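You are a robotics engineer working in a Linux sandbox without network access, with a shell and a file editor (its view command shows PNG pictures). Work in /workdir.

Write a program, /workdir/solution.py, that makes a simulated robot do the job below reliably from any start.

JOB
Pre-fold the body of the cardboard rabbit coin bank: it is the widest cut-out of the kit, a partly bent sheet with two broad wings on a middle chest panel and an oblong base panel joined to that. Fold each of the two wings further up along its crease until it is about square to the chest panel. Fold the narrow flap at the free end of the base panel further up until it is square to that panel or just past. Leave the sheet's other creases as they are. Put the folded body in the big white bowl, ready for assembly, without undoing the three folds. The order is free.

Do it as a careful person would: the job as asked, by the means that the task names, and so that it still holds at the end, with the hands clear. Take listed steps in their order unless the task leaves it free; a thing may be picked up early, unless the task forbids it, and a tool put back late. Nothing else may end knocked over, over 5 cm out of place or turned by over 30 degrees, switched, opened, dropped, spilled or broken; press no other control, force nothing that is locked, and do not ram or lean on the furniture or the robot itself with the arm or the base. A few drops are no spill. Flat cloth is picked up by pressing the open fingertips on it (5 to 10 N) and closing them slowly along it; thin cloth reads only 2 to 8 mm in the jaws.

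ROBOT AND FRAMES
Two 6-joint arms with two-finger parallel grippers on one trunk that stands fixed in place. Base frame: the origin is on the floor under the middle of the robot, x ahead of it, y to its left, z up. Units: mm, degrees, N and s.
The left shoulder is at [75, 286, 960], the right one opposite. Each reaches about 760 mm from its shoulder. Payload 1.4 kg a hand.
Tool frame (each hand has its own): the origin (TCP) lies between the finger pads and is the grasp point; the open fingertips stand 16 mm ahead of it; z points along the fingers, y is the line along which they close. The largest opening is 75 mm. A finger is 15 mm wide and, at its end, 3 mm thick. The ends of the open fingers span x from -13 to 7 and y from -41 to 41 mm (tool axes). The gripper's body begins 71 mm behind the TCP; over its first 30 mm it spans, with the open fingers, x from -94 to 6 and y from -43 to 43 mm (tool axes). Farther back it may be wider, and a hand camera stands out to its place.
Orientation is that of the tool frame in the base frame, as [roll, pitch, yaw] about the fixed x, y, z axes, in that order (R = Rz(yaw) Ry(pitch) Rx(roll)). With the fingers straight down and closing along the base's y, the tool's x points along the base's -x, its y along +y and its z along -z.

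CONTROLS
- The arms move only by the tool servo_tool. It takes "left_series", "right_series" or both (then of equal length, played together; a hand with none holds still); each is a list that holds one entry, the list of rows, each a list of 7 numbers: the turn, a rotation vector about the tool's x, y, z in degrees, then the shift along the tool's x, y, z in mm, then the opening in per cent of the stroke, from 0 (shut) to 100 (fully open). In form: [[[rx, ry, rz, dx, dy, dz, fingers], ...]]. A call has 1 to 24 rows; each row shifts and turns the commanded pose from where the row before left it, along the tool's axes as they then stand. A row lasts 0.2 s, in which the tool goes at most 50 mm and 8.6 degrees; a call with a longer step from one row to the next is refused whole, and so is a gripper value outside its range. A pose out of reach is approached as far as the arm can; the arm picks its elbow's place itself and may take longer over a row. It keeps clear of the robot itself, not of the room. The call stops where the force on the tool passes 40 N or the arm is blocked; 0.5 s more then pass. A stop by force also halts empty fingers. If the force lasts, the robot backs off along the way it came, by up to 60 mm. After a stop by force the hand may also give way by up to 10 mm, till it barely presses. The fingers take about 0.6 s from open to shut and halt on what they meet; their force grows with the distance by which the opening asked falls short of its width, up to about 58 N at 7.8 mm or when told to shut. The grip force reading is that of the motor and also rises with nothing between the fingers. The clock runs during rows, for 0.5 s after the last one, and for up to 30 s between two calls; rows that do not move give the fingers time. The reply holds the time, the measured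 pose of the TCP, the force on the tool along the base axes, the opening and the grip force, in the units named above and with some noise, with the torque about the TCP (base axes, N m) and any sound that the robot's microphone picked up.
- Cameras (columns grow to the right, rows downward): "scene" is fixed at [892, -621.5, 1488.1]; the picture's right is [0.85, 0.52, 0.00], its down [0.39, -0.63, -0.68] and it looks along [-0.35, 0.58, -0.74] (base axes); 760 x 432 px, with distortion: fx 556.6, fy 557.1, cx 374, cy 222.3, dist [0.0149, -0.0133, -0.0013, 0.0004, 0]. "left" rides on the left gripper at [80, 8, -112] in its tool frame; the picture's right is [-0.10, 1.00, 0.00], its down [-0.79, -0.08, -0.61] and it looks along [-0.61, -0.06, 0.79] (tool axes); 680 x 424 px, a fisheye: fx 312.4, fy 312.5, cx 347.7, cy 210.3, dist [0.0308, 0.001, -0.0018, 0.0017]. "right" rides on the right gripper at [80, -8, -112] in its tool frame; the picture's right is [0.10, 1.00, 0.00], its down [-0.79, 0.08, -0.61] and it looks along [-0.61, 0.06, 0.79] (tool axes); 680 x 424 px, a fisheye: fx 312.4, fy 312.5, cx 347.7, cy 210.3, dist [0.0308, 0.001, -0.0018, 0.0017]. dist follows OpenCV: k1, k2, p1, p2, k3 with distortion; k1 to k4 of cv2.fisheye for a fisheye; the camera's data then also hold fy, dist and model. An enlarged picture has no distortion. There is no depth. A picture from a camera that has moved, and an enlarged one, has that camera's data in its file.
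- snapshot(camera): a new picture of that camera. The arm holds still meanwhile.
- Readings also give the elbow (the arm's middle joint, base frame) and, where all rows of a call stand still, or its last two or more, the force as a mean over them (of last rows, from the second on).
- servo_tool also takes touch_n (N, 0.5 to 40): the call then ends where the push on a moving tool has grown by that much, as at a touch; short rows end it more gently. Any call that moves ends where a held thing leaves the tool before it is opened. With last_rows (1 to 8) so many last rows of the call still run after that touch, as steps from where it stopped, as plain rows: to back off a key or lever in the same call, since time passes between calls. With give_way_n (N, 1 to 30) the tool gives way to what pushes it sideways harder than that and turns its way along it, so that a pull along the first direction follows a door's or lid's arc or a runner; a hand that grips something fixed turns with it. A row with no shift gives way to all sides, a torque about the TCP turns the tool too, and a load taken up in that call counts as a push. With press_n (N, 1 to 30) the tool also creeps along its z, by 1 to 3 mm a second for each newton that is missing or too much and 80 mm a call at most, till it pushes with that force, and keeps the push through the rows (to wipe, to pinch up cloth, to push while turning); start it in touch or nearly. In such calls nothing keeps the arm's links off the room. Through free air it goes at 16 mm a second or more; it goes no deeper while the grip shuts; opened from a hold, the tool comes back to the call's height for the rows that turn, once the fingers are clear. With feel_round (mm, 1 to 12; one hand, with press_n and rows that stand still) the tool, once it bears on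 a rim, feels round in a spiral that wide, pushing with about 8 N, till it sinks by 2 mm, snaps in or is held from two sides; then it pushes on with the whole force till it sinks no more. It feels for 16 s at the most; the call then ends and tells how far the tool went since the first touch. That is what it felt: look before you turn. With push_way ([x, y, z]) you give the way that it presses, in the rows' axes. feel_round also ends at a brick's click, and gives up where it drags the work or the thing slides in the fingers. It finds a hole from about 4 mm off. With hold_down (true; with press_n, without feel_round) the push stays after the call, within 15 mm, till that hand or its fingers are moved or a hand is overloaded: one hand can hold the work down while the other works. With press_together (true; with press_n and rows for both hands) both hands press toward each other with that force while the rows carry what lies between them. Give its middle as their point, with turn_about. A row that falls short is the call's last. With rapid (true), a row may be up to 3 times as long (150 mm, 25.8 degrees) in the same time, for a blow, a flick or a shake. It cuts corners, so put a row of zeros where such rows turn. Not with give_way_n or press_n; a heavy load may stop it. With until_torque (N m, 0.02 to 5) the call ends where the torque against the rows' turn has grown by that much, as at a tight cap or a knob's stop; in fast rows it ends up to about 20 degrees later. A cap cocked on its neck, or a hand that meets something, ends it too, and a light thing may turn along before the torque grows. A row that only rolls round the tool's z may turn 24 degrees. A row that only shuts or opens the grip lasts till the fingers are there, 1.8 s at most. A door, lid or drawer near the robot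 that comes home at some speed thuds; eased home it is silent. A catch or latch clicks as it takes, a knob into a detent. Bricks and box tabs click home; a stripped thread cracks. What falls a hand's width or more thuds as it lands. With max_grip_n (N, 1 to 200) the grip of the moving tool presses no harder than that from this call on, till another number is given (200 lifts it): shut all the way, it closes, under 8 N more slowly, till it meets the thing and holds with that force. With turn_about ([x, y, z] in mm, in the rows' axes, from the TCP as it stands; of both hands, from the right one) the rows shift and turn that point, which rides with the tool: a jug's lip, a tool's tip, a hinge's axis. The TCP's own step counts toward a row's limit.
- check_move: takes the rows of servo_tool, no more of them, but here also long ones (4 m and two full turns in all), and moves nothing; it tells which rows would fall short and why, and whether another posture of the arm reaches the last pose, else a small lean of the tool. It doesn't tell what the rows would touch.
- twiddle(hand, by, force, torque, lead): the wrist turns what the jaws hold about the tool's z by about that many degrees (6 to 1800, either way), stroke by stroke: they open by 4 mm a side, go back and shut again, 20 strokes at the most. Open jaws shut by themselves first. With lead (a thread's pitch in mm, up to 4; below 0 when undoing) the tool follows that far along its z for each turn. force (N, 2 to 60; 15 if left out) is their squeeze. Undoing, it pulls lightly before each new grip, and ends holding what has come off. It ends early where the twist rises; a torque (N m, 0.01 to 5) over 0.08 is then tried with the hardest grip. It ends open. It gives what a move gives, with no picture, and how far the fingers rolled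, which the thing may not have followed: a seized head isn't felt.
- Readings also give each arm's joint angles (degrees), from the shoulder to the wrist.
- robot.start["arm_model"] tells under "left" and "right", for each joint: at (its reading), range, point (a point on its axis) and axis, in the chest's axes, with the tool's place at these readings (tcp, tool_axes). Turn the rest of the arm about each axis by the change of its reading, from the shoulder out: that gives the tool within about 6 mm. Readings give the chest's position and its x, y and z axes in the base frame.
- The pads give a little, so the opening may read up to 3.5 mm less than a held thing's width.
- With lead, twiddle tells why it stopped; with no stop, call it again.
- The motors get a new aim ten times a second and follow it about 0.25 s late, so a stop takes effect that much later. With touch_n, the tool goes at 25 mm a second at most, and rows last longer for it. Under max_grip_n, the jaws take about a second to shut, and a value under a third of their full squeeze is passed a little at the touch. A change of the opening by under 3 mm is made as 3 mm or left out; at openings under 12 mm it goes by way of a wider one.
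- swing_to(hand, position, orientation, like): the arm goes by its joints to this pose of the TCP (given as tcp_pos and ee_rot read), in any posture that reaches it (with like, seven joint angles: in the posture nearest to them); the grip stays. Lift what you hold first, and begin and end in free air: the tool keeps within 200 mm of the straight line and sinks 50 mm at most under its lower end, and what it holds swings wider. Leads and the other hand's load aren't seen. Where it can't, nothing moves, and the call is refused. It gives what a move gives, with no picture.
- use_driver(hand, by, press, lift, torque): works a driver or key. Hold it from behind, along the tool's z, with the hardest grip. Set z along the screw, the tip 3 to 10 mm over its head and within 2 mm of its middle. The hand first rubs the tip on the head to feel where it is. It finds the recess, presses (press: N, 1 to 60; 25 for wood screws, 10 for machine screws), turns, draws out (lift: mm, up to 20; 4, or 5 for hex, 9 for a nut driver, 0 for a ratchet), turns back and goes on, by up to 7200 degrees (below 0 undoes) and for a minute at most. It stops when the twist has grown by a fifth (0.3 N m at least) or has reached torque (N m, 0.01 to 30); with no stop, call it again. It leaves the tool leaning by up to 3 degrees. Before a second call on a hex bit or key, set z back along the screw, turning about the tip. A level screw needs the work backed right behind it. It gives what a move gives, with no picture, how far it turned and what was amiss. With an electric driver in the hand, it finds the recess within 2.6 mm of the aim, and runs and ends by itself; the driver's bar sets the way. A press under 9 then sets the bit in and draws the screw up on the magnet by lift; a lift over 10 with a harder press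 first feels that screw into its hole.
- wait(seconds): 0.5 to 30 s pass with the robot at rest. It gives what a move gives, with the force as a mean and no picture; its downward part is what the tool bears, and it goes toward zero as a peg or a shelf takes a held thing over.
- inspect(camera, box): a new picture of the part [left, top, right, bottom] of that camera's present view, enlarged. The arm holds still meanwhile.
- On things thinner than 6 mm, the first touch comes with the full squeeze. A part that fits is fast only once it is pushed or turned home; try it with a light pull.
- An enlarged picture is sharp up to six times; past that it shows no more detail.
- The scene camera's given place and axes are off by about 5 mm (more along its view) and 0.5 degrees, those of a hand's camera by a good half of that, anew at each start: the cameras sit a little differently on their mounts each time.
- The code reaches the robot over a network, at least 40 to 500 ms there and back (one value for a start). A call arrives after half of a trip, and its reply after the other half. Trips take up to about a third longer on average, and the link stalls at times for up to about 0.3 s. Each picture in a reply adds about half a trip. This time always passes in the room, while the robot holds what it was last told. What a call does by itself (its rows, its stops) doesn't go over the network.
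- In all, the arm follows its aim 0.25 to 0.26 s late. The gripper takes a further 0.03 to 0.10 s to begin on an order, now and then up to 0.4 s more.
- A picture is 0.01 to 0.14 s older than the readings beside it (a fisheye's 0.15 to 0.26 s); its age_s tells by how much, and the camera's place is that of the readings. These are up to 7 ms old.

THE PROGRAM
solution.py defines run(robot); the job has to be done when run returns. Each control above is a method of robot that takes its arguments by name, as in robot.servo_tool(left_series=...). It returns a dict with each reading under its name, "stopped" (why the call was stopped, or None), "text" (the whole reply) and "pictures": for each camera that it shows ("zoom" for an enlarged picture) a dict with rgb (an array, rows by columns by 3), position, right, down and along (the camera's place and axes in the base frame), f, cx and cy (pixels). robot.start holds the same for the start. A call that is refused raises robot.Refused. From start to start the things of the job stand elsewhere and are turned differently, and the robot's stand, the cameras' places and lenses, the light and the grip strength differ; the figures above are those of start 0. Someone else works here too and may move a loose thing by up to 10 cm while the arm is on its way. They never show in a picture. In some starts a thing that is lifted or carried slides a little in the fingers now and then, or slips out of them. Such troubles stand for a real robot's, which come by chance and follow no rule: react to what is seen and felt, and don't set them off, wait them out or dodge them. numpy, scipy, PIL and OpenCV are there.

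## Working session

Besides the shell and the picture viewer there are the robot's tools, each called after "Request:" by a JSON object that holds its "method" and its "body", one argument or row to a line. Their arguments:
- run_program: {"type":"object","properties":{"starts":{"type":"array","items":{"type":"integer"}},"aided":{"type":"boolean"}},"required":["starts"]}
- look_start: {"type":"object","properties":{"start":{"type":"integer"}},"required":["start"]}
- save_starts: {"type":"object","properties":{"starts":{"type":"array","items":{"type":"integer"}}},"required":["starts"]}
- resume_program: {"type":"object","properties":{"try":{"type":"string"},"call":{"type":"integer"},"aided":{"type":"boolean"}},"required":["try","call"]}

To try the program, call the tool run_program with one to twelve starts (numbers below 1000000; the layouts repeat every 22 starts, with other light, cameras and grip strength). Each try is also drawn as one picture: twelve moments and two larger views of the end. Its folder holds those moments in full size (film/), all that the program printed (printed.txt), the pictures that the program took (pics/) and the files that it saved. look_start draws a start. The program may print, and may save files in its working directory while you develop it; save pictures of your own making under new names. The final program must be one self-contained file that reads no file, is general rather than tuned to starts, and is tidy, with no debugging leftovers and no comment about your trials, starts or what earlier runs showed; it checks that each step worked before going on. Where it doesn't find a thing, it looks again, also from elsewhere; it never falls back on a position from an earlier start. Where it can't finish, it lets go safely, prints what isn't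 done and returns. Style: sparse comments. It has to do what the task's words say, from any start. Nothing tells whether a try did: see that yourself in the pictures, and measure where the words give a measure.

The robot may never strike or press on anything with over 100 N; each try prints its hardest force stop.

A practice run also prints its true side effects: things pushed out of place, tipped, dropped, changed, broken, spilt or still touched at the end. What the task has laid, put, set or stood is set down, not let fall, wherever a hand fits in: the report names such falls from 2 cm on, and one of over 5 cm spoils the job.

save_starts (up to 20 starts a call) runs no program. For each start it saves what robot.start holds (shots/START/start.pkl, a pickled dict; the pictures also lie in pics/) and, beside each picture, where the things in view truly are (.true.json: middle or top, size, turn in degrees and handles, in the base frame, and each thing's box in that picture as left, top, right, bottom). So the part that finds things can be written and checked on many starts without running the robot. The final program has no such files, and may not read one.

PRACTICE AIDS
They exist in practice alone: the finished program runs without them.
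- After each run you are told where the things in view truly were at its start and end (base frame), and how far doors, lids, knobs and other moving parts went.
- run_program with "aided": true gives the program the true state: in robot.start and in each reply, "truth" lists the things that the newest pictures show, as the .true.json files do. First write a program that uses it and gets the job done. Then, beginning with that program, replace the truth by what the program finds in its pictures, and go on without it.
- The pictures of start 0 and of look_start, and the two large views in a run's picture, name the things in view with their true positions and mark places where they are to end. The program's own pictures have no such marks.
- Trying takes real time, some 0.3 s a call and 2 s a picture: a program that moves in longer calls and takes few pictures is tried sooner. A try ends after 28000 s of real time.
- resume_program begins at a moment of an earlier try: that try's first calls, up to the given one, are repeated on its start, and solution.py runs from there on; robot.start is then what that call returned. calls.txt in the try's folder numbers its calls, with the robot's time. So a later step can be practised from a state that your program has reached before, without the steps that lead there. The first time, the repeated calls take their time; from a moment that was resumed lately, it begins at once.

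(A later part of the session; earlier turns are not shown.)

```bash
cd /workdir/dev; cat p3_see.py
```

```text
def mirrored(half):
    return half + [(x, -y) for x, y in half[::-1] if y]


def flat(outline):
    return np.c_[np.array(outline, float), np.zeros(len(outline))]


OUTLINES = [flat(o) for o in (mirrored(HALF_CHEST), mirrored(HALF_BASE), mirrored(HALF_FLAP),
                              WING, [(x, -y) for x, y in WING])]
CREASE_AXIS = {BASE: Y, FLAP: Y, LEFT: X, RIGHT: -X}
SHEET_MIDDLE = np.array([5.0, 0, 12])
CARRIES = {BASE: (BASE, FLAP), FLAP: (FLAP,), LEFT: (LEFT,), RIGHT: (RIGHT,)}


def edge_samples(step):
    panel, point, tangent = [], [], []
    for i, outline in enumerate(OUTLINES):
        for a, b in zip(outline, np.roll(outline, -1, 0)):
            n = max(1, round(np.linalg.norm(b - a) / step))
            panel += [i] * n
            point += [a + (b - a) * (k + 0.5) / n for k in range(n)]
            tangent += [unit(b - a)] * n
    return np.array(panel), np.array(point), np.array(tangent)


EDGE_PANEL, EDGE_POINT, EDGE_TANGENT = edge_samples(2.0)


class Sheet:
    """Pose of the chest panel, and each panel's crease angle with its uncertainty."""

    def __init__(self, pose, angles=(0, 8, 45, 45, 45), doubt=(1, 3, 10, 10, 10)):
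        self.pose, self.angles, self.doubt = pose, np.array(angles, float), np.array(doubt, float)

    def at(self, pose):
        return Sheet(pose, self.angles, self.doubt)

    def placed(self, panel, pose):
        return self.at(pose @ inv(self.panels()[panel]) @ self.pose)

    def bent(self, panel, angle, doubt=None):
        other = self.at(self.pose)
        other.angles[panel] = angle
        other.doubt[panel] = doubt or other.doubt[panel]
        return other

    def panels(self):
        turn = {i: frame(rot(axis, self.angles[i])) for i, axis in CREASE_AXIS.items()}
        return self.pose @ np.array([
            np.eye(4), turn[BASE], turn[BASE] @ shift(-BASE_LENGTH * X) @ turn[FLAP],
            frame(rot(Z, -WING_SLANT), WING_ROOT * Y) @ turn[LEFT],
            frame(rot(Z, WING_SLANT), -WING_ROOT * Y) @ turn[RIGHT]])

    def edges(self):
        T = self.panels()[EDGE_PANEL]
        return (apply(T, EDGE_POINT[:, None])[:, 0],
                np.einsum('nij,nj->ni', T[:, :3, :3], EDGE_TANGENT), T[:, :3, 2])

    def faces(self):
        lift = Z * THICKNESS / 2
        return [(apply(T, o + lift), apply(T, o - lift)) for T, o in zip(self.panels(), OUTLINES)]

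    def points(self):
        return self.edges()[0][::3]

    def middle(self):
        return self.pose[:3, :3] @ SHEET_MIDDLE + self.pose[:3, 3]

    def shade(self, view):
        return view.card

    def draw(self, to_pixels, shape):
        mask = np.zeros(shape, np.uint8)
        for top, bottom in self.faces():
            top, bottom = subpixels(to_pixels(top)), subpixels(to_pixels(bottom))
            sides = np.stack([top, np.roll(top, 1, 0), np.roll(bottom, 1, 0), bottom], 1)
            for polygon in (top, bottom, *sides):
                cv2.fillPoly(mask, [polygon], 1, shift=4)
        return mask

    def contour(self, view):
        """Edge points on the silhouette, their outward normals in the picture, and their panels."""
        points, tangents, normals = self.edges()
        mask = self.draw(view.project, view.shape)
        uv = view.project(points)
        way = view.project(points + tangents) - uv
        long_enough = np.linalg.norm(way, axis=1) > 0.25 * view.scale(self.middle())
        out = unit(way)[:, ::-1] * (1, -1)
        lift = normals * THICKNESS / 2
        found = []
        for n in (out, -out):
            outer = points + lift * np.sign(((view.project(points + lift) - uv) * n).sum(1))[:, None]
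            probes = view.project(outer)[:, None] + n[:, None] * np.array([1.8, 3])[:, None]
            keep = long_enough & (sample(mask, probes, cv2.INTER_NEAREST, 1).max(1) == 0)
            found.append((outer[keep], n[keep], EDGE_PANEL[keep]))
        return [np.concatenate(part) for part in zip(*found)]

    def bending(self, points, panel):
        """How the points move for one degree at each crease."""
        panels = self.panels()
        moves = np.zeros((len(points), 3, 5))
        for i, axis in CREASE_AXIS.items():
            on = np.isin(panel, CARRIES[i])
            moves[on, :, i] = np.cross(panels[i, :3, :3] @ axis, points[on] - panels[i, :3, 3])
        return np.radians(moves)


# ---------------------------------------------------------------- the bowl

BOWL_RADIUS, BOWL_HEIGHT = 74.3, 68.0
BOWL_OUTSIDE = np.array([(33, 4), (42, 12), (50, 20), (56, 25), (61, 30), (64.3, 35), (67, 40), (69.2, 45),
                         (71, 50), (72.2, 54), (73, 58), (73.5, 61), (73.9, 64), (BOWL_RADIUS, 66.5)])
BOWL_INSIDE = np.array([(0, 8), (30, 8), (46, 18), (57, 31), (65, 46), (71, BOWL_HEIGHT)])


class Bowl:
    def __init__(self, pose):
        self.pose, self.angles, self.doubt = pose, np.zeros(0), np.zeros(0)

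    def at(self, pose):
        return Bowl(pose)

    def upright(self, foot=None):
        x, y, z = self.middle()
        return Bowl(shift((x, y, foot or z - BOWL_HEIGHT)))

    def points(self):
        ring = rot(Z, np.arange(0, 360, 1.5)) @ X
        return apply(self.pose, np.vstack([ring * r + Z * z for r, z in BOWL_OUTSIDE]))

    def middle(self):
        return self.pose[:3, 2] * BOWL_HEIGHT + self.pose[:3, 3]

    def shade(self, view):
        return view.white

    def draw(self, to_pixels, shape):
        hull = cv2.convexHull(subpixels(to_pixels(self.points())))
        return cv2.fillPoly(np.zeros(shape, np.uint8), [hull], 1, shift=4)

    def contour(self, view):
        points = self.points()
        hull = cv2.convexHull(view.project(points).astype(np.float32), returnPoints=False)[:, 0]
        loop = points[np.r_[hull, hull[0]]]
        run = np.r_[0, np.linalg.norm(np.diff(view.project(loop), axis=0), axis=1).cumsum()]
        steps = np.arange(0, run[-1], 2 * view.scale(self.middle()))
        points = np.column_stack([np.interp(steps, run, coordinate) for coordinate in loop.T])
        uv = view.project(points)
        way = np.roll(uv, -1, 0) - np.roll(uv, 1, 0)
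        return points, unit(way)[:, ::-1] * (1, -1), np.zeros(len(points))

    def bending(self, points, panel):
        return np.zeros((len(points), 3, 0))

    def polar(self, points):
        p = points - self.pose[:3, 3]
        return np.linalg.norm(p[..., :2], axis=-1), p[..., 2]

    def clearance(self, points):
        """Rough distance of points from the bowl's wall."""
        r, z = self.polar(points)
        wall = np.interp(z, BOWL_OUTSIDE[:, 1], BOWL_OUTSIDE[:, 0]) - 2
        return np.hypot(0.8 * (r - wall), np.maximum(z - BOWL_HEIGHT, 0)) - 2

    def headroom(self, points):
        """How far points could sink before they meet the bowl."""
        r, z = self.polar(points)
        return (z - np.interp(r, *BOWL_INSIDE.T)).min(-1)


# ---------------------------------------------------------------- seeing

def sample(image, uv, method=cv2.INTER_LINEAR, outside=0):
    return cv2.remap(image, uv.astype(np.float32), None, method, borderValue=outside)


def subpixels(uv):
    return np.round(np.clip(uv, -3000, 3000) * 16).astype(np.int32)


def chroma(rgb):
    logs = np.log(rgb + 4)
    return logs[..., [0, 2]] - logs[..., 1:2]


def table_tint(picture):
    """Chroma of the green table top in this camera's colours."""
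    rgb = cv2.blur(picture['rgb'].astype(np.float32), (7, 7))[::4, ::4].reshape(-1, 3)
    tints = chroma(rgb[rgb[:, 1] > 55])
    green = tints @ (-3, -1)
    tint = np.median(tints[green > np.percentile(green, 75)], 0)
    for _ in range(5):
        tint = np.median(tints[np.linalg.norm(tints - tint, axis=1) < 0.04], 0)
    return tint


def camera_pose(picture):
    axes = np.array([picture[key] for key in ('right', 'down', 'along')]).T
    return frame(Rotation.from_matrix(axes).as_matrix(), picture['position'])


class Camera:
    def __init__(self, picture, pose):
        self.origin, self.axes = pose[:3, 3], pose[:3, :3]
        self.focal = np.array([picture['f'], picture.get('fy', picture['f'])], float)
        self.centre = np.array([picture['cx'], picture['cy']], float)
        self.lens, self.dist = picture.get('model'), picture.get('dist')
        self.shape = picture['rgb'].shape[:2]

    def project(self, points):
        p = (points - self.origin) @ self.axes
        if self.lens == 'fisheye':
            r = np.maximum(np.linalg.norm(p[..., :2], axis=-1, keepdims=True), 1e-9)
            t = np.arctan2(r, p[..., 2:])
            xy = p[..., :2] / r * t * np.polyval([*self.dist[::-1], 1], np.minimum(t, 1.5) ** 2)
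        else:
            xy = p[..., :2] / np.maximum(p[..., 2:], 1e-3)
            if self.lens:
                r2 = np.minimum((xy ** 2).sum(-1, keepdims=True), 1)
                xy = xy * (1 + self.dist[0] * r2 + self.dist[1] * r2 ** 2)
        return self.centre + self.focal * xy

    def scale(self, point):
        return self.focal[0] / np.linalg.norm(point - self.origin)

    def box(self, thing, margin):
        uv, size = self.project(thing.points()), np.array(self.shape[::-1])
        margin *= self.scale(thing.middle())
        low = np.clip(uv.min(0) - margin, 0, size - 60)
        return [int(v) for v in (*low, *np.clip(uv.max(0) + margin, low + 60, size))]


class View(Camera):
    """A picture, sorted by colour into card, white ware, table and what the robot hides."""

    def __init__(self, picture, pose, tint, blockers=()):
        super().__init__(picture, pose)
        self.rgb = picture['rgb'].astype(np.float32)
        fine, soft = cv2.GaussianBlur(self.rgb, (0, 0), 0.7), cv2.GaussianBlur(self.rgb, (0, 0), 2)
        red, blue = np.moveaxis(chroma(fine) - tint, 2, 0)
        glare = ramp(fine[..., 0], 225, 245) * ramp(fine[..., 1] - fine[..., 2], 28, 42)
        self.card = np.maximum(ramp(red - blue, 0.09, 0.25), glare).astype(np.float32)
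        blocked = np.zeros(self.shape, np.uint8)
        for points in blockers:
            hull = cv2.convexHull(subpixels(self.project(points)))
            cv2.fillPoly(blocked, [hull], 1, shift=4)
            cv2.polylines(blocked, [hull], True, 1, int(self.focal[0] / 60), shift=4)
        off, light = chroma(soft) - tint, soft[..., 1]
        green = (np.abs(off).max(2) < 0.07) & (off[..., 0] < 0.035) & (blocked == 0) & (light > 25)
        level = np.median(light[green]) if green.mean() > 0.02 else 110
        self.table = (green & (light < 1.5 * level)).astype(np.float32)
        neutral = ramp(off.sum(2), 0.04, 0.08)
        bright = ramp(fine[..., 2] * np.exp(-tint[1]) / level + 0.45 * neutral, 1.35, 1.6)
        self.white = (bright * (1 - self.card)).astype(np.float32)
        grey = (neutral > 0.9) & (light < level) & (self.card < 0.5)
        self.hidden = (grey | (light < 8) | (blocked > 0)).astype(np.float32)
        self.unclear = np.maximum(self.hidden, light < 0.33 * level)

    def hide(self, thing):
        mask = cv2.dilate(thing.draw(self.project, self.shape), np.ones((7, 7)))
        self.hidden, self.unclear = np.maximum(self.hidden, mask), np.maximum(self.unclear, mask)

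    def find_edges(self, image, uv, normals, reach):
        """Offsets along the normals to where `image` drops from 1 to 0; NaN where it doesn't."""
        step = max(0.5, reach / 30)
        side = int(np.ceil(max(2.0, reach / 6) / step))
        count = int(reach / step) + side
        offsets = np.arange(-count, count + 1) * step
        lines = uv[:, None] + normals[:, None] * offsets[:, None]
        values, hidden = sample(image, lines), sample(self.hidden, lines, outside=1)
        total = np.cumsum(np.pad(values, ((0, 0), (1, 0))), 1)
        blind = np.cumsum(np.pad(hidden, ((0, 0), (1, 0))), 1)
        at = np.arange(side, 2 * count - side + 2)
        drop = (2 * total[:, at] - total[:, at - side] - total[:, at + side]) / side
        drop[blind[:, at + side] - blind[:, at] > 0.6 * side] = 0
        best = np.argmax(drop - 0.3 * np.abs(at - count) * step / reach, 1)
        rows, at = np.arange(len(uv)), at[best]
        edge = (at - side - count - 0.5 + total[rows, at + side] - total[rows, at - side]) * step
        seen = sample(self.unclear, lines[:, count - side:count + 2 * side], outside=1).mean(1) < 0.35
        return np.where(drop[rows, best] > 0.45, edge, np.nan), seen


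def fit(view, thing, slack, reaches):
    """Fit a thing's silhouette to the picture.

    `slack` is the doubt in its pose: mm along the table, mm in height, degrees of tilt and of turn.
    Returns the fitted thing, the share of its visible outline that matches, and that length in mm.
    """
    start, pivot = thing, thing.middle()
    stiffness = 1 / np.r_[np.array(slack)[[0, 0, 1, 2, 2, 3]], thing.doubt, 0.15] ** 2
    x = np.zeros(len(stiffness))
    for reach in reaches:
        for _ in range(3):
            points, normals, panel = thing.contour(view)
            if len(points) < 20:
                return start, 0, 0
            uv, scale = view.project(points), view.scale(thing.middle())
            gaps, seen = view.find_edges(thing.shade(view), uv, normals, max(3, reach * scale))
            found = np.isfinite(gaps)
            gaps = np.nan_to_num(gaps) / scale - x[-1]
            pull = np.stack([((view.project(points + e) - uv) * normals).sum(1) for e in np.eye(3)], 1) / scale
            J = np.c_[pull, np.radians(np.cross(points - pivot - x[:3], pull)),
                      np.einsum('ni,nij->nj', pull, thing.bending(points, panel)), np.ones(len(pull))]
            noise = max(0.3, 0.5 / scale, reach / 5)
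            dx = np.zeros(len(x))
            for width in (3, 1.5, 1, 1):
                weight = found / (1 + ((gaps - J @ dx) / (width * noise)) ** 2) ** 2 / (2 * noise) ** 2
                H = J.T @ (weight[:, None] * J) + np.diag(stiffness)
                dx = np.linalg.solve(H, J.T @ (weight * gaps) - stiffness * x)
            x += dx
            thing = start.at(shift(x[:3]) @ about(pivot, x[3:6], 1) @ start.pose)
            thing.angles += x[6:-1]
    thing.doubt = np.sqrt(np.diag(inv(H)))[6:-1]
    matched = found & (np.abs(gaps - J @ dx) < 2.5 * noise)
    return thing, matched.sum() / max(1, (seen | matched).sum()), 2.0 * matched.sum()


MAP_STEP, MAP_CORNER, MAP_SHAPE = 2.5, np.array([60.0, -750.0]), (600, 400)


def table_map(view, image, height, outside=0):
    """The picture as seen from above on a level plane; columns run along x, rows along y."""
    rows, columns = np.indices(MAP_SHAPE)
    xy = np.stack([columns, rows], -1) * MAP_STEP + MAP_CORNER
    uv = view.project(np.dstack([xy, np.full(MAP_SHAPE, height)]))
    return sample(image, uv, outside=outside)


def disc(radius):
    n = 2 * int(radius / MAP_STEP) + 1
    return cv2.getStructuringElement(cv2.MORPH_ELLIPSE, (n, n)).astype(np.float32)


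def search(view, shapes, radius):
    """Where the silhouette of one of these shapes stands out in the picture, best first."""
    height = shapes[0].middle()[2]
    hidden = table_map(view, view.hidden, height, 1)
    shade = table_map(view, shapes[0].shade(view), height) * (1 - hidden)
    bare = table_map(view, view.table, height)

    def mean(image, size):
        return cv2.filter2D(image, -1, disc(size) / disc(size).sum())

    promise = mean(shade, 0.8 * radius) * mean(bare + 0.3 * hidden, 2 * radius)
    half, play, found = int(2.4 * radius / MAP_STEP), int(0.6 * radius / MAP_STEP), []
    shade, hidden = np.pad(shade, half + play), np.pad(hidden, half + play, constant_values=1)
    for _ in range(6):
        _, top, _, (column, row) = cv2.minMaxLoc(promise)
        if top < 0.06:
            break
        cv2.circle(promise, (column, row), int(radius / MAP_STEP), 0, -1)
        spot = np.r_[np.array([column, row]) * MAP_STEP + MAP_CORNER, height]
        window = np.s_[row:row + 2 * (half + play) + 1, column:column + 2 * (half + play) + 1]

        def to_map(points, spot=spot):
            rays = points - view.origin
            hits = view.origin + rays * (height - view.origin[2]) / np.minimum(rays[:, 2:], -1)
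            return (hits - spot)[:, :2] / MAP_STEP + half

        for shape in shapes:
            shape = shape.at(shift((spot - shape.middle()) * (1, 1, 0)) @ shape.pose)
            inner = shape.draw(to_map, (2 * half + 1,) * 2).astype(np.float32)
            outer = cv2.dilate(inner, disc(15).astype(np.uint8))
            both, around, unseen = (cv2.matchTemplate(image[window], mask, cv2.TM_CCORR) for image, mask
                                    in ((shade, inner), (shade, outer - inner), (hidden, inner)))
            overlap = both / (inner.sum() - 0.7 * unseen + 1.5 * around + 1)
            _, score, _, offset = cv2.minMaxLoc(overlap)
            found.append((score, shape.at(shift(np.r_[np.subtract(offset, play) * MAP_STEP, 0]) @ shape.pose)))
    return [shape for score, shape in sorted(found, key=lambda f: -f[0]) if score > 0.4]
```

```bash
cd /workdir/dev; cat p4_arm.py p5_plan.py
```

```text
# ---------------------------------------------------------------- the arms

FRICTION = np.array([0.2, 0.55, 0.35, 0.35, 0.35, 0.35])  # degrees by which each joint trails
GRIP_FORCE = 7  # low enough for the fingers to close slowly
RESTING = TABLE + THICKNESS / 2
SAFE_HEIGHT = TABLE + 100
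Sighting = namedtuple('Sighting', 'joints in_tool epoch anchor')


class Trouble(Exception):
    pass


def between(a, b, shares):
    shares = np.asarray(shares, float)
    R = a[:3, :3] @ rot(rotvec(a[:3, :3].T @ b[:3, :3]), shares)
    return frame(R, a[:3, 3] + shares[..., None] * (b - a)[:3, 3])


def apart(a, b):
    return np.linalg.norm((a - b)[:3, 3]), np.linalg.norm(rotvec(a[:3, :3].T @ b[:3, :3]))


def true_mount(picture, mount, opening):
    """The hand camera's pose in the tool frame, corrected by where it sees the fingertips."""
    camera = Camera(picture, mount)
    logs = cv2.GaussianBlur(np.log(picture['rgb'].astype(np.float32) + 20), (0, 0), 0.8)
    down, right = np.gradient(logs, axis=(0, 1))
    points, tangents = fingertip_outline(opening)
    offset = np.zeros(3)
    for span, count in ((8, 17), (1.25, 11)):
        offsets = offset + list(itertools.product(np.linspace(-span, span, count), repeat=3))
        uv = camera.project(points + offsets[:, None])
        way = unit(camera.project(points + tangents + offsets[:, None]) - uv)
        contrast = sample(right, uv) * way[..., 1:] - sample(down, uv) * way[..., :1]
        offset = offsets[np.sqrt(np.linalg.norm(contrast, axis=2)).mean(1).argmax()]
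    return shift(-offset) @ mount


class Arm:
    """An arm with its camera. Poses are true ones: joint readings plus the estimated `bias`."""

    def __init__(self, robot, hand):
        self.robot, self.hand, self.kin = robot, hand, Kinematics(robot.start, hand)
        self.bias, self.sightings = np.zeros(6), []
        self.friction, self.sag, self.way = FRICTION, np.zeros(6), np.zeros(6)
        self.read(robot.start)
        self.aim, self.opening = self.pose, self.width
        self.picture = robot.start['pictures'][hand]
        self.tint = table_tint(self.picture)
        self.given_mount = inv(self.pose) @ camera_pose(self.picture)
        self.mount = true_mount(self.picture, self.given_mount, self.width)

    @property
    def pose(self):
        return self.kin.forward(self.joints + self.bias)

    def read(self, reply):
        R = Rotation.from_euler('xyz', reply[self.hand + '_ee_rot'], degrees=True).as_matrix()
        self.joints = self.kin.inverse(frame(R, reply[self.hand + '_tcp_pos']))[0]
        self.width = reply[self.hand + '_grip_width']

    def margin(self, poses):
        return self.kin.inverse(poses, self.bias)[1]

    def view(self, thing=None, border=20):
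        """The camera's whole picture, or an enlarged one of a thing."""
        if thing is None:
            picture = self.robot.snapshot(camera=self.hand)['pictures'][self.hand]
        else:
            box = Camera(self.picture, self.pose @ self.mount).box(thing, border)
            picture = self.robot.inspect(camera=self.hand, box=box)['pictures']['zoom']
        self.joints = self.kin.inverse(camera_pose(picture) @ inv(self.given_mount))[0]
        return View(picture, self.pose @ self.mount, self.tint, apply(self.pose, gripper_parts(self.width)))

    def calibrate(self, sheet, epoch, anchor):
        """Fit the bias so that the sheet lies flat on the table, and in one place during an epoch."""
        in_tool = inv(self.pose) @ sheet.pose
        self.sightings.append(Sighting(self.joints, in_tool, epoch, anchor))
        joints, seen, epochs, anchors = zip(*self.sightings)

        def drift(a, b, mm, degrees):
            return [*(a - b)[:2, 3] / mm, angle_about(Z, a[:3, 0], b[:3, 0] * (1, 1, 0)) / degrees]

        def misfit(bias):
            poses = self.kin.forward(np.array(joints) + bias) @ np.array(seen)
            errors = [(poses[:, 2, 3] - RESTING) / 1.2, np.degrees(poses[:, :2, 2]).ravel() / 0.8]
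            for i, pose in enumerate(poses):
                if i and epochs[i] == epochs[i - 1]:
                    errors.append(drift(pose, poses[i - 1], 1.5, 0.8))
                elif anchors[i] is not None:
                    errors.append(drift(pose, anchors[i], 10, 1.5))
            errors = np.concatenate(errors)
            return np.r_[errors / (1 + (errors / 2) ** 2) ** 0.25, bias / 2.5]

        self.bias = least_squares(misfit, self.bias).x
        return sheet.at(self.pose @ in_tool)

    def send(self, aims, speed=40, pause=0, **options):
        rows, fingers = [], float(np.clip(self.opening / 0.75, 0, 100))
        for aim in aims:
            way, turn = apart(self.aim, aim)
            count = int(max(way / speed, turn / min(8, speed / 3))) + 1
            for pose in between(self.aim, aim, np.arange(1, count + 1) / count):
                step = inv(self.aim) @ pose
                rows.append([*rotvec(step[:3, :3]).tolist(), *step[:3, 3].tolist(), fingers])
                self.aim = pose
        rows += [[0, 0, 0, 0, 0, 0, fingers]] * pause
        for i in range(0, len(rows), 24):
            reply = self.robot.servo_tool(**{self.hand + '_series': [rows[i:i + 24]]}, **options)
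            self.read(reply)
            if reply['stopped'] or 'out of reach' in reply['text']:
                self.aim = self.kin.forward(self.joints)
                raise Trouble(f"the {self.hand} arm stopped: {reply['stopped'] or 'out of reach'}")

    def aim_for(self, joints):
        return self.kin.forward(joints + self.sag + self.way * self.friction)

    def follow(self, poses, speed=40, pause=0):
        aims, last = [], self.joints
        for q in self.kin.within_range(self.kin.inverse(np.array(poses), self.bias)[0]):
            self.way = np.where(np.abs(q - last) > 0.15, np.sign(q - last), self.way)
            aims.append(self.aim_for(q))
            last = q
        self.send(aims, speed, pause)
        return last

    def settle(self, poses, tolerance=1.0, speed=15):
        """Follow a path and make up for the joints' sag and friction at its end."""
        goal = self.follow(poses, speed, pause=1)
        for _ in range(5):
            if max(apart(self.pose, poses[-1])) < tolerance:
                break
            miss = np.clip(goal - self.joints, -1.5, 1.5)
            miss[np.abs(miss) < 0.08] = 0
            self.sag = np.clip(self.sag + 0.7 * miss, -2, 2)
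            self.friction = np.clip(self.friction + 0.3 * miss * self.way, 0.4 * FRICTION, 2 * FRICTION)
            self.way = np.where(miss, np.sign(miss), self.way)
            self.send([self.aim_for(goal)], pause=1)

    def grip(self, opening):
        self.opening = opening
        self.send([], pause=7, max_grip_n=GRIP_FORCE)

    def travel(self, goal, floor=lambda points: SAFE_HEIGHT, cargo=np.zeros((0, 3))):
        """Go to a pose, with the hand and its cargo above `floor` on the way."""
        start = self.pose
        ends = self.kin.inverse(np.array([start, goal]), self.bias)[0]
        count = int(max(np.abs(ends[1] - ends[0]).max() / 5, apart(start, goal)[0] / 15)) + 2
        points = np.vstack([hand_points(self.opening), cargo])
        for path in (between(start, goal, np.linspace(0, 1, count)),
                     self.kin.forward(np.linspace(*ends, count) + self.bias)):
            swept = apply(path, points)
            lowest = np.where(swept[..., 0] < BEAM_FRONT + 15, BEAM_TOP + 20, floor(swept))
            lift = np.maximum(lowest - swept[..., 2], 0).max(1)
            path[:, 2, 3] += maximum_filter1d(lift, 3)
            joints, margins = self.kin.inverse(path, self.bias)
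            if margins.min() > 3 and np.abs(np.diff(joints, axis=0)).max() < 12:
                break
        self.follow([*path, goal], pause=2)

    def park(self, turn=-30):
        joints = np.r_[turn, self.kin.at[1:]]
        if np.abs(joints - self.joints).max() > 5:
            self.travel(self.kin.forward(joints + self.bias))


# ---------------------------------------------------------------- planning

TARGET = {FLAP: 97.0, LEFT: 90.5, RIGHT: 90.5}
FRESH, KEPT = (-3, 6), (-9, 11)  # how far off its target a new fold, and a settled one, may be
MOST_OVERBEND = 20
OPENING, SHUT = 20.0, 0.5
LEAST_PINCH = {FLAP: 62, LEFT: 0, RIGHT: 0}  # a steeper hand keeps the outer finger off the table
CREASE_RISE = {FLAP: -2.0, LEFT: 1.5, RIGHT: 1.5}
BACKED, VIEWING = shift((0, 0, -55)), shift((20, 0, -90))
GOOD, PASSABLE = 7, 2.5  # ratings, in degrees to spare at the tightest joint
Grip = namedtuple('Grip', 'panel tool lean flip')
Move = namedtuple('Move', 'arm grip keys cost')


def within(sheet, panel, band):
    return band[0] <= sheet.angles[panel] - TARGET[panel] <= band[1]


def level(pose, height):
    """The pose with its z upright, at this height."""
    return frame(rot(Z, angle_about(Z, X, pose[:3, 0] * (1, 1, 0))), np.r_[pose[:2, 3], height])


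def grips(panel, leans):
    """Tool poses in a panel's frame that pinch its faces, leaning along its crease."""
    axis = CREASE_AXIS[panel]
    leaf = frame(np.column_stack([axis, np.cross(Z, axis), Z]))
    for flip, lean in itertools.product((1, -1), leans):
        R = np.column_stack([flip * X, flip * Z, -Y]) @ rot(Y, lean)
        if panel == FLAP:
            tip = (0, 4.3 + 0.05 * abs(lean), 0)
        else:  # the pads are centred on the wing, clear of the small flaps along its edges
            tip = (32 * axis[0] + R[0] @ (5, 0, 17), 19 + 0.0035 * lean ** 2, 0)
        yield Grip(panel, leaf @ frame(R, tip) @ shift(-16 * Z), lean, flip)


def tool_pose(sheet, grip, angle=None):
    if angle is None:
        angle = max(sheet.angles[grip.panel], LEAST_PINCH[grip.panel])
    return sheet.bent(grip.panel, angle).panels()[grip.panel] @ grip.tool


def has_room(sheet, grip, poses, opening=OPENING):
    """Whether the hand stays off the table and off the panels that it doesn't hold."""
    points = sheet.edges()[0]
    crease = sheet.panels()[grip.panel]
    reach = np.linalg.norm(np.cross(apply(inv(crease), points), CREASE_AXIS[grip.panel]), axis=1)
    others = points[(EDGE_PANEL != grip.panel) & (reach > 15)]
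    heights = apply(poses, hand_points(opening))[..., 2] - TABLE
    return (min(hand_clearance(apply(inv(pose), others), opening) for pose in poses) > 3
            and heights.min() > 2 and heights[:, 32:].min() > 10)


def fold_moves(arms, sheet, panel):
    moves, sheet = [], sheet.at(shift(RESTING * Z))
    for grip in grips(panel, (0, 8, -8, 15, -15) if panel == FLAP else (0, 15, -15, 30, -30)):
        pinch, square, end = (tool_pose(sheet, grip, angle) for angle in
                              (None, TARGET[panel], TARGET[panel] + MOST_OVERBEND))
        keys = np.array([pinch @ BACKED, pinch, square, end @ BACKED, end @ VIEWING, end])
        if has_room(sheet, grip, keys[:-1]) and has_room(sheet, grip, keys[-1:], 0):
            cost = abs(grip.lean) * (0.25 if panel == FLAP else 0.1)
            moves += [Move(arm, grip, inv(sheet.pose) @ keys, cost) for arm in arms]
    return moves


def carry_moves(arms, sheet):
    moves, lying = [], sheet.at(shift(RESTING * Z))
    for panel in (LEFT, RIGHT):
        for grip in grips(panel, (0, 15, -15, 30, -30, -40, -48, -55, -60)):
            keys = tool_pose(sheet.at(np.eye(4)), grip) @ np.array([BACKED, np.eye(4), VIEWING])
            if all(has_room(s, grip, s.pose @ keys) for s in (sheet, lying)):
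                moves += [Move(arm, grip, keys, 0.05 * abs(grip.lean)) for arm in arms]
    return moves


def rate(move, places, bowl):
    """How safely the move can be made on a sheet at each of these places."""
    poses = places[..., None, :, :] @ move.keys
    hand = apply(poses, hand_points(OPENING))
    room = np.minimum(bowl.clearance(hand[..., ::2, :]).min(-1), beam_clearance(hand).min(-1))
    return np.minimum(np.minimum(move.arm.margin(poses), (room - 8) / 2).min(-1), 18) - move.cost


def best_move(moves, place, bowl):
    return max(((rate(move, place, bowl), move) for move in moves), key=lambda m: m[0], default=(-99, None))


def overview(arm, point, distance=135):
    """A tool pose from which the hand's camera looks steeply down on a point."""
    azimuth, lean, roll = np.array(list(itertools.product(
        range(0, 360, 20), range(0, 61, 10), range(0, 360, 30)))).T
    R = rot(Z, azimuth) @ rot(Y, 180 - lean) @ rot(Z, roll)
    poses = frame(R, point) @ shift(-distance * Z)
    joints, margins = arm.kin.inverse(poses, arm.bias)
    slant = np.degrees(np.arccos(unit((poses @ arm.mount)[:, :3, 3] - point)[:, 2]))
    room = beam_clearance(apply(poses, hand_points(OPENING))).min(-1)
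    effort = np.abs(joints - arm.joints).sum(1)
    return poses[np.argmax(np.minimum(np.minimum(margins, room - 15), 8) - 0.1 * slant - 0.015 * effort)]


def best_relocation(sheet, bowl, free, carries, tasks):
    """A carry move and a free place on the table where the tasks, above all the first, go well."""
    rows, columns = np.nonzero(free[::10, ::10])
    spots = np.c_[np.c_[columns, rows] * 10 * MAP_STEP + MAP_CORNER, np.zeros(len(rows))]
    spots = np.vstack([spots, sheet.middle() * (1, 1, 0)])
    ways = np.linalg.norm((spots - sheet.middle())[:, :2], axis=1)
    near = (ways < 300) & (bowl.polar(spots)[0] > BOWL_RADIUS + 95)
    turns = np.arange(-180, 180, 15)
    headings = rot(Z, turns) @ level(sheet.pose, 0)[:3, :3]
    places = frame(headings, spots[near, None] + RESTING * Z) @ shift(-SHEET_MIDDLE * X)
    places, effort = places.reshape(-1, 4, 4), (ways[near, None] / 60 + np.abs(turns) / 45).ravel()
    here = np.array([rate(move, sheet.pose, bowl) for move in carries])
    chosen = [i for i in np.argsort(-here)[:16] if here[i] > PASSABLE]
    ease = np.array([np.minimum(here[i], rate(carries[i], places, bowl)) for i in chosen])
    if not ease.size or ease.max() <= PASSABLE:
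        raise Trouble('the body lies out of reach')
    usable = np.flatnonzero(ease.max(0) > PASSABLE)
    first, *later = (np.max([rate(move, places[usable], bowl) for move in task], 0) for task in tasks)
    score = 2 * np.minimum(np.minimum(first, ease.max(0)[usable] + 3), 13) - effort[usable]
    score += sum(np.clip(ratings, 0, 11) for ratings in later)
    best = usable[score.argmax()]
    return carries[chosen[ease[:, best].argmax()]], places[best]


def into_bowl(sheet, bowl, R, gap=9):
    """Poses of the sheet, turned as given, just above where it would rest in the bowl."""
    shape = apply(frame(R), sheet.at(np.eye(4)).points())
    nudges = np.array(list(itertools.product(range(-12, 13, 2), (-3, 0, 3), [0])))
    centred = bowl.middle() - (R @ SHEET_MIDDLE)[..., None, :] + nudges @ np.swapaxes(R, -1, -2) * (1, 1, 0)
    room = bowl.headroom(centred[..., None, :] + shape[..., None, ::2, :])
    best = room.argmax(-1)[..., None]
    place = np.take_along_axis(centred, best[..., None], -2)[..., 0, :]
    return frame(R, place - Z * (room.max(-1)[..., None] - gap))


def best_release(arm, sheet, tool, bowl):
    """Rating and pose of the sheet for letting it go in the bowl; `tool` is in the sheet's frame."""
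    tips = np.array([0, 10, -10, 20, -20, 30, -30])
    places = into_bowl(sheet, bowl, rot(tool[:3, 1], tips))
    places = about(bowl.middle(), Z, np.arange(0, 360, 10))[:, None] @ places
    keys = np.array([places @ tool, shift(55 * Z) @ places @ tool])
    hand = apply(keys[0], hand_points(OPENING))
    room = np.minimum(bowl.clearance(hand), beam_clearance(hand) - 10).min(-1)
    ratings = np.minimum(np.minimum(arm.margin(keys).min(0), room), 14) - 0.25 * np.abs(tips)
    best = np.unravel_index(ratings.argmax(), ratings.shape)
    return ratings[best], places[best]


def delivery_moves(arms, sheet, bowl):
    moves = carry_moves(arms, sheet.at(shift(RESTING * Z)))
    ratings = np.array([best_release(move.arm, sheet, move.keys[1], bowl)[0] for move in moves])
    best = ratings.max(initial=-99)
    return [move._replace(cost=0.5 * move.cost + 0.7 * (best - rating))
            for move, rating in zip(moves, ratings) if rating >= max(min(GOOD, best - 1.5), -2)]
```

```bash
cd /workdir/dev; cat p6_job.py; cat trace.py dbg.py tr.sh
```

```text
# ---------------------------------------------------------------- the job

# Slack of a fit: mm along the table, mm in height, degrees of tilt, degrees of turn.
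ON_TABLE, ROUGHLY, IN_HAND = (15, 6, 0.7, 10), (15, 15, 5, 10), (5, 5, 8, 8)
HOLDING = 0.15  # least opening that the fingers read with card between them


def best_fit(view, guesses, slack, least, reaches=(10, 5, 2.5)):
    fits = [fit(view, guess, slack, reaches) for guess in guesses]
    fits = [(share, thing) for thing, share, length in fits if share >= least and length >= 100]
    return max(fits, key=lambda f: f[0], default=(0, None))[1]


def grounded(camera, thing, height):
    """The thing moved along the line of sight and levelled, so that it stands at this height."""
    ray = thing.middle() - camera.origin
    level = thing.at(frame(rot(Z, angle_about(Z, X, thing.pose[:3, 0] * (1, 1, 0))), height * Z))
    middle = camera.origin + ray * (level.middle()[2] - camera.origin[2]) / ray[2]
    return level.at(shift(middle - level.middle()) @ level.pose)


def find_sheet(view, sheet, slack):
    shapes = [sheet.at(frame(rot(Z, turn), RESTING * Z)) for turn in range(0, 360, 15)]
    return best_fit(view, search(view, shapes, 60)[:4], slack, 0.62)


def find_bowl(view, slack):
    return best_fit(view, search(view, [Bowl(shift(TABLE * Z))], BOWL_RADIUS)[:3], slack, 0.5)


class Job:
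    def __init__(self, robot):
        self.robot = robot
        self.arms = [Arm(robot, hand) for hand in ('left', 'right')]
        self.picture = robot.start['pictures']['scene']
        self.tint = table_tint(self.picture)
        self.sheet, self.bowl, self.bare = Sheet(np.eye(4)), None, np.zeros(MAP_SHAPE, np.float32)
        self.lost, self.just_moved, self.delivered = True, False, False
        self.epoch, self.anchor = 0, None
        self.active, self.held = None, None
        self.overbend = {FLAP: 0.0, LEFT: 6.0, RIGHT: 6.0}
        self.folded = set()

    # ---- looking

    def scene(self, thing=None, border=20):
        if thing is None:
            picture = self.robot.snapshot(camera='scene')['pictures']['scene']
        else:
            box = Camera(self.picture, camera_pose(self.picture)).box(thing, border)
            picture = self.robot.inspect(camera='scene', box=box)['pictures']['zoom']
        hands = [part for arm in self.arms for part in apply(arm.pose, gripper_parts(arm.width))]
        return View(picture, camera_pose(picture), self.tint, hands)

    def survey(self):
        view = self.scene()
        sheet, bowl = find_sheet(view, self.sheet, ON_TABLE), find_bowl(view, ON_TABLE)
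        if sheet is None or bowl is None:
            raise Trouble('not found')
        self.bare = np.maximum(self.bare, table_map(view, np.maximum(view.table, cv2.dilate(
            sheet.draw(view.project, view.shape), np.ones((9, 9)))), TABLE))
        self.sheet = best_fit(self.scene(sheet), [self.sheet.at(sheet.pose)], ON_TABLE, 0.7) or sheet
        self.bowl = best_fit(self.scene(bowl), [bowl], ON_TABLE, 0.5) or bowl
        self.sheet, self.bowl = grounded(view, self.sheet, RESTING), grounded(view, self.bowl, TABLE)
        self.disturbed(self.sheet.pose)
        self.lost = False

    def disturbed(self, anchor=None):
        self.epoch, self.anchor = self.epoch + 1, anchor

    def free_table(self):
        bare = cv2.morphologyEx((self.bare > 0.5).astype(np.uint8), cv2.MORPH_CLOSE, np.ones((2, 2)))
        return cv2.filter2D(1.0 - bare, -1, disc(90)) < 12

    def look(self, arm):
        """Measure the sheet on the table with a hand's camera; returns how far it was from its known place."""
        known, found = self.sheet, None
        known.doubt = np.maximum(known.doubt, 1.0)
        if arm.sightings:
            found = best_fit(arm.view(known), [known], ROUGHLY, 0.75)
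        if found is None:
            rough = find_sheet(arm.view(), known, ROUGHLY)
            found = rough and best_fit(arm.view(rough), [known.at(rough.pose)], ROUGHLY, 0.7)
        if found is None:
            self.lost = True
            raise Trouble('the body is not where it was')
        if apart(found.pose, known.pose)[0] > (20 if arm.sightings else 45):
            self.disturbed()
        self.sheet = arm.calibrate(found, self.epoch, self.anchor)
        return apart(self.sheet.pose, known.pose)[0]

    def check_hold(self, arm):
        """Make sure that the sheet is still in the fingers, and measure how it sits there."""
        sheet = self.sheet.at(arm.pose @ self.held)
        if arm.width < HOLDING:
            raise Trouble('the body has slipped out')
        sheet = best_fit(arm.view(sheet), [sheet], IN_HAND, 0.6) or sheet
        self.sheet, self.held = self.sheet.at(sheet.pose), inv(arm.pose) @ sheet.pose

    # ---- handling

    def approach(self, move, angle=None):
        """Bring the hand over the sheet and look."""
        arm = move.arm
        for other in self.arms:
            if other is not arm:
                other.park()
        self.active, arm.opening = arm, OPENING
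        arm.travel(tool_pose(self.sheet, move.grip, angle) @ VIEWING)
        self.look(arm)
        if rate(move, self.sheet.pose, self.bowl) < PASSABLE - 2:
            raise Trouble('the body lies elsewhere than planned')

    def pinch(self, move):
        arm, grip = move.arm, move.grip
        for _ in range(3):
            arm.settle(between(arm.pose, tool_pose(self.sheet, grip) @ BACKED, np.linspace(0.2, 1, 5)), 2.5, 25)
            if self.look(arm) < 12:
                break
        else:
            raise Trouble('the body keeps moving')
        pose = tool_pose(self.sheet, grip)
        arm.settle(between(pose @ BACKED, pose, np.linspace(0.1, 1, 7)))
        for _ in range(2):
            if self.look(arm) > 8:
                raise Trouble('the body has shifted')
            pose = tool_pose(self.sheet, grip)
            miss = apart(arm.pose, pose)[0]
            if miss > 1.2:
                arm.settle([pose])
            if miss < 3:
                break
        self.disturbed()
        arm.grip(0)
        if arm.width < HOLDING:
            raise Trouble(f'the fingers have missed the {NAMES[grip.panel]}')

    def withdraw(self, arm):
        arm.grip(OPENING)
        self.held = None
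        arm.follow(between(arm.pose, arm.pose @ BACKED, np.linspace(0.2, 1, 5)), 15)

    def fold(self, move):
        """Pinch a panel and roll it about its crease, a little farther each time, till it stays up."""
        arm, grip, panel = move.arm, move.grip, move.grip.panel
        self.approach(move, TARGET[panel] + 20)
        for _ in range(4):
            if self.sheet.angles[panel] >= FOLDED[panel]:
                self.folded.add(panel)
                return
            self.pinch(move)
            sheet, peak = self.sheet, TARGET[panel] + self.overbend[panel]

            def roll(a, b):
                angles = np.linspace(a, b, int(abs(b - a) / 4) + 2)[1:]
                return [shift(CREASE_RISE[panel] * Z) @ tool_pose(sheet, grip, angle) for angle in angles]

            start, rest = max(sheet.angles[panel], LEAST_PINCH[panel]), peak - max(self.overbend[panel], 6)
            self.sheet = sheet.bent(panel, rest, 10)
            arm.settle(roll(start, peak - 5), 2)
            arm.settle(roll(peak - 5, peak))
            arm.follow(roll(peak, rest), 15)
            self.withdraw(arm)
            lookout = tool_pose(sheet, grip, TARGET[panel] + 20) @ VIEWING
            arm.follow(between(arm.pose, lookout, np.linspace(0.25, 1, 4)), pause=2)
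            self.look(arm)
            short = TARGET[panel] - self.sheet.angles[panel]
            if short < 28:
                self.overbend[panel] = min(self.overbend[panel] + min(0.9 * short, 15), 35)

    def floor(self, points):
        near = self.bowl.polar(points)[0] < BOWL_RADIUS + 35
        return TABLE + 15 + BOWL_HEIGHT * near

    def pick_up(self, move):
        arm = move.arm
        self.approach(move)
        self.pinch(move)
        self.held = inv(arm.pose) @ self.sheet.pose
        arm.settle([shift(z * Z) @ arm.pose for z in (5, 10, 16)], 4)
        self.check_hold(arm)

    def carry(self, arm, goal):
        arm.travel(goal, self.floor, self.sheet.at(self.held).points())
        self.check_hold(arm)

    def relocate(self, tasks):
        move, place = best_relocation(self.sheet, self.bowl, self.free_table(),
                                      carry_moves(self.arms, self.sheet), tasks)
        arm = move.arm
        self.pick_up(move)
        place = frame(rot(Z, angle_about(Z, X, place[:3, 0] * (1, 1, 0))), np.r_[place[:2, 3], RESTING])
        self.carry(arm, shift(16 * Z) @ place @ inv(self.held))
        arm.settle([shift(z * Z) @ place @ inv(self.held) for z in (11, 6, 2)])
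        self.sheet = self.sheet.at(place)
        self.withdraw(arm)
        self.look(arm)

    def watch_bowl(self):
        """Follow the bowl with the scene camera, in case it has been moved."""
        bowl = best_fit(self.scene(self.bowl), [self.bowl], ON_TABLE, 0.6) or find_bowl(self.scene(), ON_TABLE)
        if bowl:
            self.bowl = grounded(Camera(self.picture, camera_pose(self.picture)), bowl, TABLE)

    def sight_bowl(self, arm):
        """Measure the bowl under the held sheet; returns how far it was from its known place."""
        view, known = arm.view(self.bowl), self.bowl
        view.hide(self.sheet)
        guesses = [known.at(shift((x, y, 0)) @ known.pose) for x in (0, -18, 18) for y in (0, -18, 18)]
        bowl = best_fit(view, guesses, (15, 4, 1.5, 1), 0.45)
        if bowl is None:
            return None
        self.bowl = bowl.upright()
        return self.bowl.middle() - known.middle()

    def deliver(self, move):
        arm = move.arm
        self.pick_up(move)
        for _ in range(3):
            self.watch_bowl()
            rating, goal = best_release(arm, self.sheet, inv(self.held), self.bowl)
            if rating < 0:
                raise Trouble('the bowl is out of reach with this grip')
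            place = goal @ self.held
            self.carry(arm, shift(45 * Z) @ goal)
            offset = self.sight_bowl(arm)
            if offset is not None:
                break
        else:
            raise Trouble('the bowl is not in sight')
        place = shift(offset) @ place
        arm.settle([shift(z * Z) @ place @ inv(self.held) for z in (45, 35, 25)])
        self.check_hold(arm)
        offset = self.sight_bowl(arm)
        if offset is not None:
            place = shift(offset) @ place
        arm.settle([shift(z * Z) @ place @ inv(self.held) for z in (25, 16, 8, 0)], speed=10)
        self.sheet = self.sheet.at(arm.pose @ self.held)
        arm.grip(OPENING + 6)
        self.held = None
        arm.follow([shift(z * Z) @ arm.pose for z in (10, 20, 35, 55)], 15)
        arm.park()
        best_fit(self.scene(self.bowl), [self.sheet], (15, 10, 10, 10), 0.5)
        self.delivered = True

    def let_go(self):
        arm = self.active
        if arm is None:
            return
        if self.held is not None:
            self.lost = True
            if arm.width >= HOLDING:
                points = self.sheet.at(arm.pose @ self.held).points()
                drop = points[:, 2].min() - TABLE - 3
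                if self.bowl.polar(points)[0].min() < BOWL_RADIUS + 10:
                    drop = min(drop, self.bowl.headroom(points) - 10)
                arm.follow([shift(-max(drop, 0) * Z) @ arm.pose], 15)
        self.withdraw(arm)
        if self.lost:
            arm.park()

    def next_step(self):
        if self.lost:
            self.survey()
        unfolded = [panel for panel in TARGET if panel not in self.folded]
        tasks, sheet = [], self.sheet
        for panel in unfolded:
            tasks.append(fold_moves(self.arms, sheet, panel))
            sheet = sheet.bent(panel, TARGET[panel])
        tasks.append(delivery_moves(self.arms, sheet, self.bowl))
        rating, move = best_move(tasks[0], self.sheet.pose, self.bowl)
        self.just_moved = rating < (PASSABLE if self.just_moved else GOOD)
        if self.just_moved:
            self.relocate([task for task in tasks if task])
        elif unfolded:
            self.fold(move)
        else:
            self.deliver(move)


def run(robot):
    job, troubles = Job(robot), 0
    for _ in range(20):
        try:
            job.next_step()
        except (Trouble, robot.Refused) as trouble:
            print(trouble)
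            troubles += 1
            job.let_go()
        if job.delivered or troubles > 2:
            break


import time, traceback
_run=run; SPY=[None]; FITS=[]
def _t():
    for n,k,r in SPY[0].log[::-1]:
        if 'truth' in r and truth(r).get('chest panel'): return r
    return {}
def _clock():
    for n,k,r in SPY[0].log[::-1]:
        if 't' in r: return r['t']
def _wrap(cls,name,after=None,before=None):
    f=getattr(cls,name)
    def g(s,*a,**k):
        if before: before(s,*a)
        out=f(s,*a,**k)
        if after: after(s,out,*a)
        return out
    setattr(cls,name,g)
def _d(m): return '%s %s lean %d flip %d'%(m.arm.hand,NAMES[m.grip.panel],m.grip.lean,np.sign(m.grip.tool[2,1]))
def _p(T): return '%s %s'%(T[:3,3]-Z*TABLE,rotvec(T[:3,:3]))
def _truth():
    r=_t();S=true_sheet(r)
    return '' if S is None else '| true %s %s'%(_p(S.pose),true_angles(r))
def _tb():
    for n,k,r in SPY[0].log[::-1]:
        if 'sponge bowl' in truth(r):
            c=np.array(truth(r)['sponge bowl']['centre'])+Z*34;S=true_sheet(_t())
            return '| true %s rel %s'%(c,S and c-S.pose[:3,3])
    return ''
_fit=fit
def fit(view,thing,slack,reaches):
    out=_fit(view,thing,slack,reaches);FITS.append('%.2f/%d'%out[1:]);FITLOG.append((len(SPY[0].log)-1,frame(view.axes,view.origin),type(thing).__name__,thing.pose,thing.angles,thing.doubt,out[0].pose,out[0].angles,out[1],out[2],getattr(view,'blockers',None)))
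    return out
FITLOG=[]
_vi=View.__init__
def _vinit(s,picture,pose,tint,blockers=()): _vi(s,picture,pose,tint,blockers); s.blockers=(tint,np.array(blockers))
View.__init__=_vinit
def _fits():
    s=' '.join(FITS);FITS.clear();return s
def _n(): return '#%d'%(len(SPY[0].log)-1)
_wrap(Job,'look',lambda s,o,arm:print(_n(),' look',_fits(),'d%.1f'%o,_p(s.sheet.pose),s.sheet.angles[1:],'+-',s.sheet.doubt[2:],'b',arm.bias,_truth()))
_wrap(Job,'survey',lambda s,o:print(_n(),'survey',_fits(),_p(s.sheet.pose),s.sheet.angles[1:],s.bowl.middle(),_truth()))
_wrap(Job,'check_hold',lambda s,o,arm:print(_n(),' hold',_fits(),'w',arm.width,_p(s.sheet.pose),_truth()))
_wrap(Job,'watch_bowl',lambda s,o:print(_n(),' watch',_fits(),s.bowl.middle(),_tb()))
_wrap(Job,'sight_bowl',lambda s,o,arm:print(_n(),' sight',_fits(),o,s.bowl.middle(),'rel',s.bowl.middle()-s.sheet.pose[:3,3],_tb()))
_wrap(Job,'pinch',lambda s,o,m:print(_n(),' pinched w',m.arm.width,'miss',(inv(tool_pose(s.sheet,m.grip))@m.arm.pose)[:3,3],_truth()))
for _name in('fold','pick_up','deliver'):
    _wrap(Job,_name,before=lambda s,m,_name=_name:print(_n(),_name.upper(),'t',_clock(),_d(m),'rating %.1f'%rate(m,s.sheet.pose,s.bowl),np.array(list(s.overbend.values()))))
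_wrap(Arm,'settle',lambda s,o,p,*a:VERBOSE and print(_n(),'   settled %.1f %.1f'%apart(s.pose,p[-1]),SPY[0].last.get(s.hand+'_contact_force'),_truth()))
_wrap(Arm,'grip',before=lambda s,o:o>OPENING and print(_n(),' release',_truth()))
VERBOSE=False
def run(robot):
    SPY[0]=Spy(robot);t0=time.process_time()
    import sys;out=sys.stdout;sys.stdout=open('trace.txt','w')
    try: _run(SPY[0])
    except Exception: traceback.print_exc(file=__import__('sys').stdout)
    print('END',_n(),'t',_clock(),'cpu %.0f'%(time.process_time()-t0),_fits(),_truth())
    sys.stdout.close();sys.stdout=out
    print(*[l for l in open('trace.txt') if not l.startswith('#')],sep='')
    SPY[0].log.append(('fits',{},{'fits':FITLOG}));SPY[0].save()


import pickle
np.set_printoptions(precision=1, suppress=True, linewidth=200)
RESUME=None
class Spy:
    def __init__(s, robot):
        s.old=pickle.load(open(f'/workdir/runs/{RESUME[0]}/log.pkl','rb'))[:RESUME[1]+1] if RESUME else [('start',{},robot.start)]
        s.r=robot; s.start=s.last=s.old[0][2]; s.Refused=robot.Refused; s.log=s.old[:1]
    def __getattr__(s, name):
        def call(**k):
            if len(s.log)<len(s.old):
                assert s.old[len(s.log)][0]==name,(len(s.log),name)
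                r=s.old[len(s.log)][2]
            else: r=getattr(s.r,name)(**k)
            s.log.append((name,k,r)); s.last=r; return r
        return call
    def save(s): pickle.dump(s.log,open('log.pkl','wb'))
def truth(r): return {t['name']:t for t in r.get('truth',[])}
SHORT={'base end flap':'F','left side panel':'L','right side panel':'R','chest panel':'C'}
def true_angles(r):
    t=truth(r); main=' '.join('%s%.1f'%(v,t[k]['now']) for k,v in SHORT.items() if k in t)
    base={'left floor flap':3,'right floor flap':2,'right rear flap':2,'right base tab':5}
    rest=' '.join('[%s %.1f]'%(k,v['now']) for k,v in t.items() if 'now' in v and k not in SHORT and k.split()[1] in('floor','rear','top','base','neck','slit') and abs(v['now']-base.get(k,0))>2)
    return main+' '+rest
def true_sheet(r):
    t=truth(r)
    if 'chest panel' not in t: return None
    c=t['chest panel'];y=-unit(np.array(c['axis']));x=np.array(c['handles'][0])-c['pivot'];x=unit(x-y*(x@y))
    return Sheet(frame(np.column_stack([x,y,np.cross(x,y)]),c['pivot']),[0]+[t[k]['now'] if k in t else np.nan for k in('chest panel','base end flap','left side panel','right side panel')])
def overlay(view,thing,z=1):
    im=np.ascontiguousarray(view.rgb[...,::-1].astype(np.uint8))
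    im[view.hidden>.5]=im[view.hidden>.5]*.6+(90,0,0)
    im=cv2.resize(im,None,fx=z,fy=z)
    P,n,_=thing.contour(view);uv=view.project(P)
    if len(P):
        g,s=view.find_edges(thing.shade(view),uv,n,5)
        for p,a in zip(uv,g): cv2.circle(im,tuple((np.clip((p+.5)*z-.5,-999,9999)*16).astype(int)),20,(0,255,0) if abs(a)<1.5 else (0,0,255),-1,cv2.LINE_AA,4)
    return im
#!/bin/bash
# tr.sh run [pattern]: short trace
f=/workdir/runs/$1/trace.txt; echo "== $1"
sed -E 's/ \+- \[[^]]*\]//; s/ b \[[^]]*\]//; s/ \[(left|right) (floor|rear) flap [-0-9.]*\]//g; s/  +/ /g; s/\[ /[/g' $f | grep -E "${2:-.}" | cut -c1-${3:-200}
```

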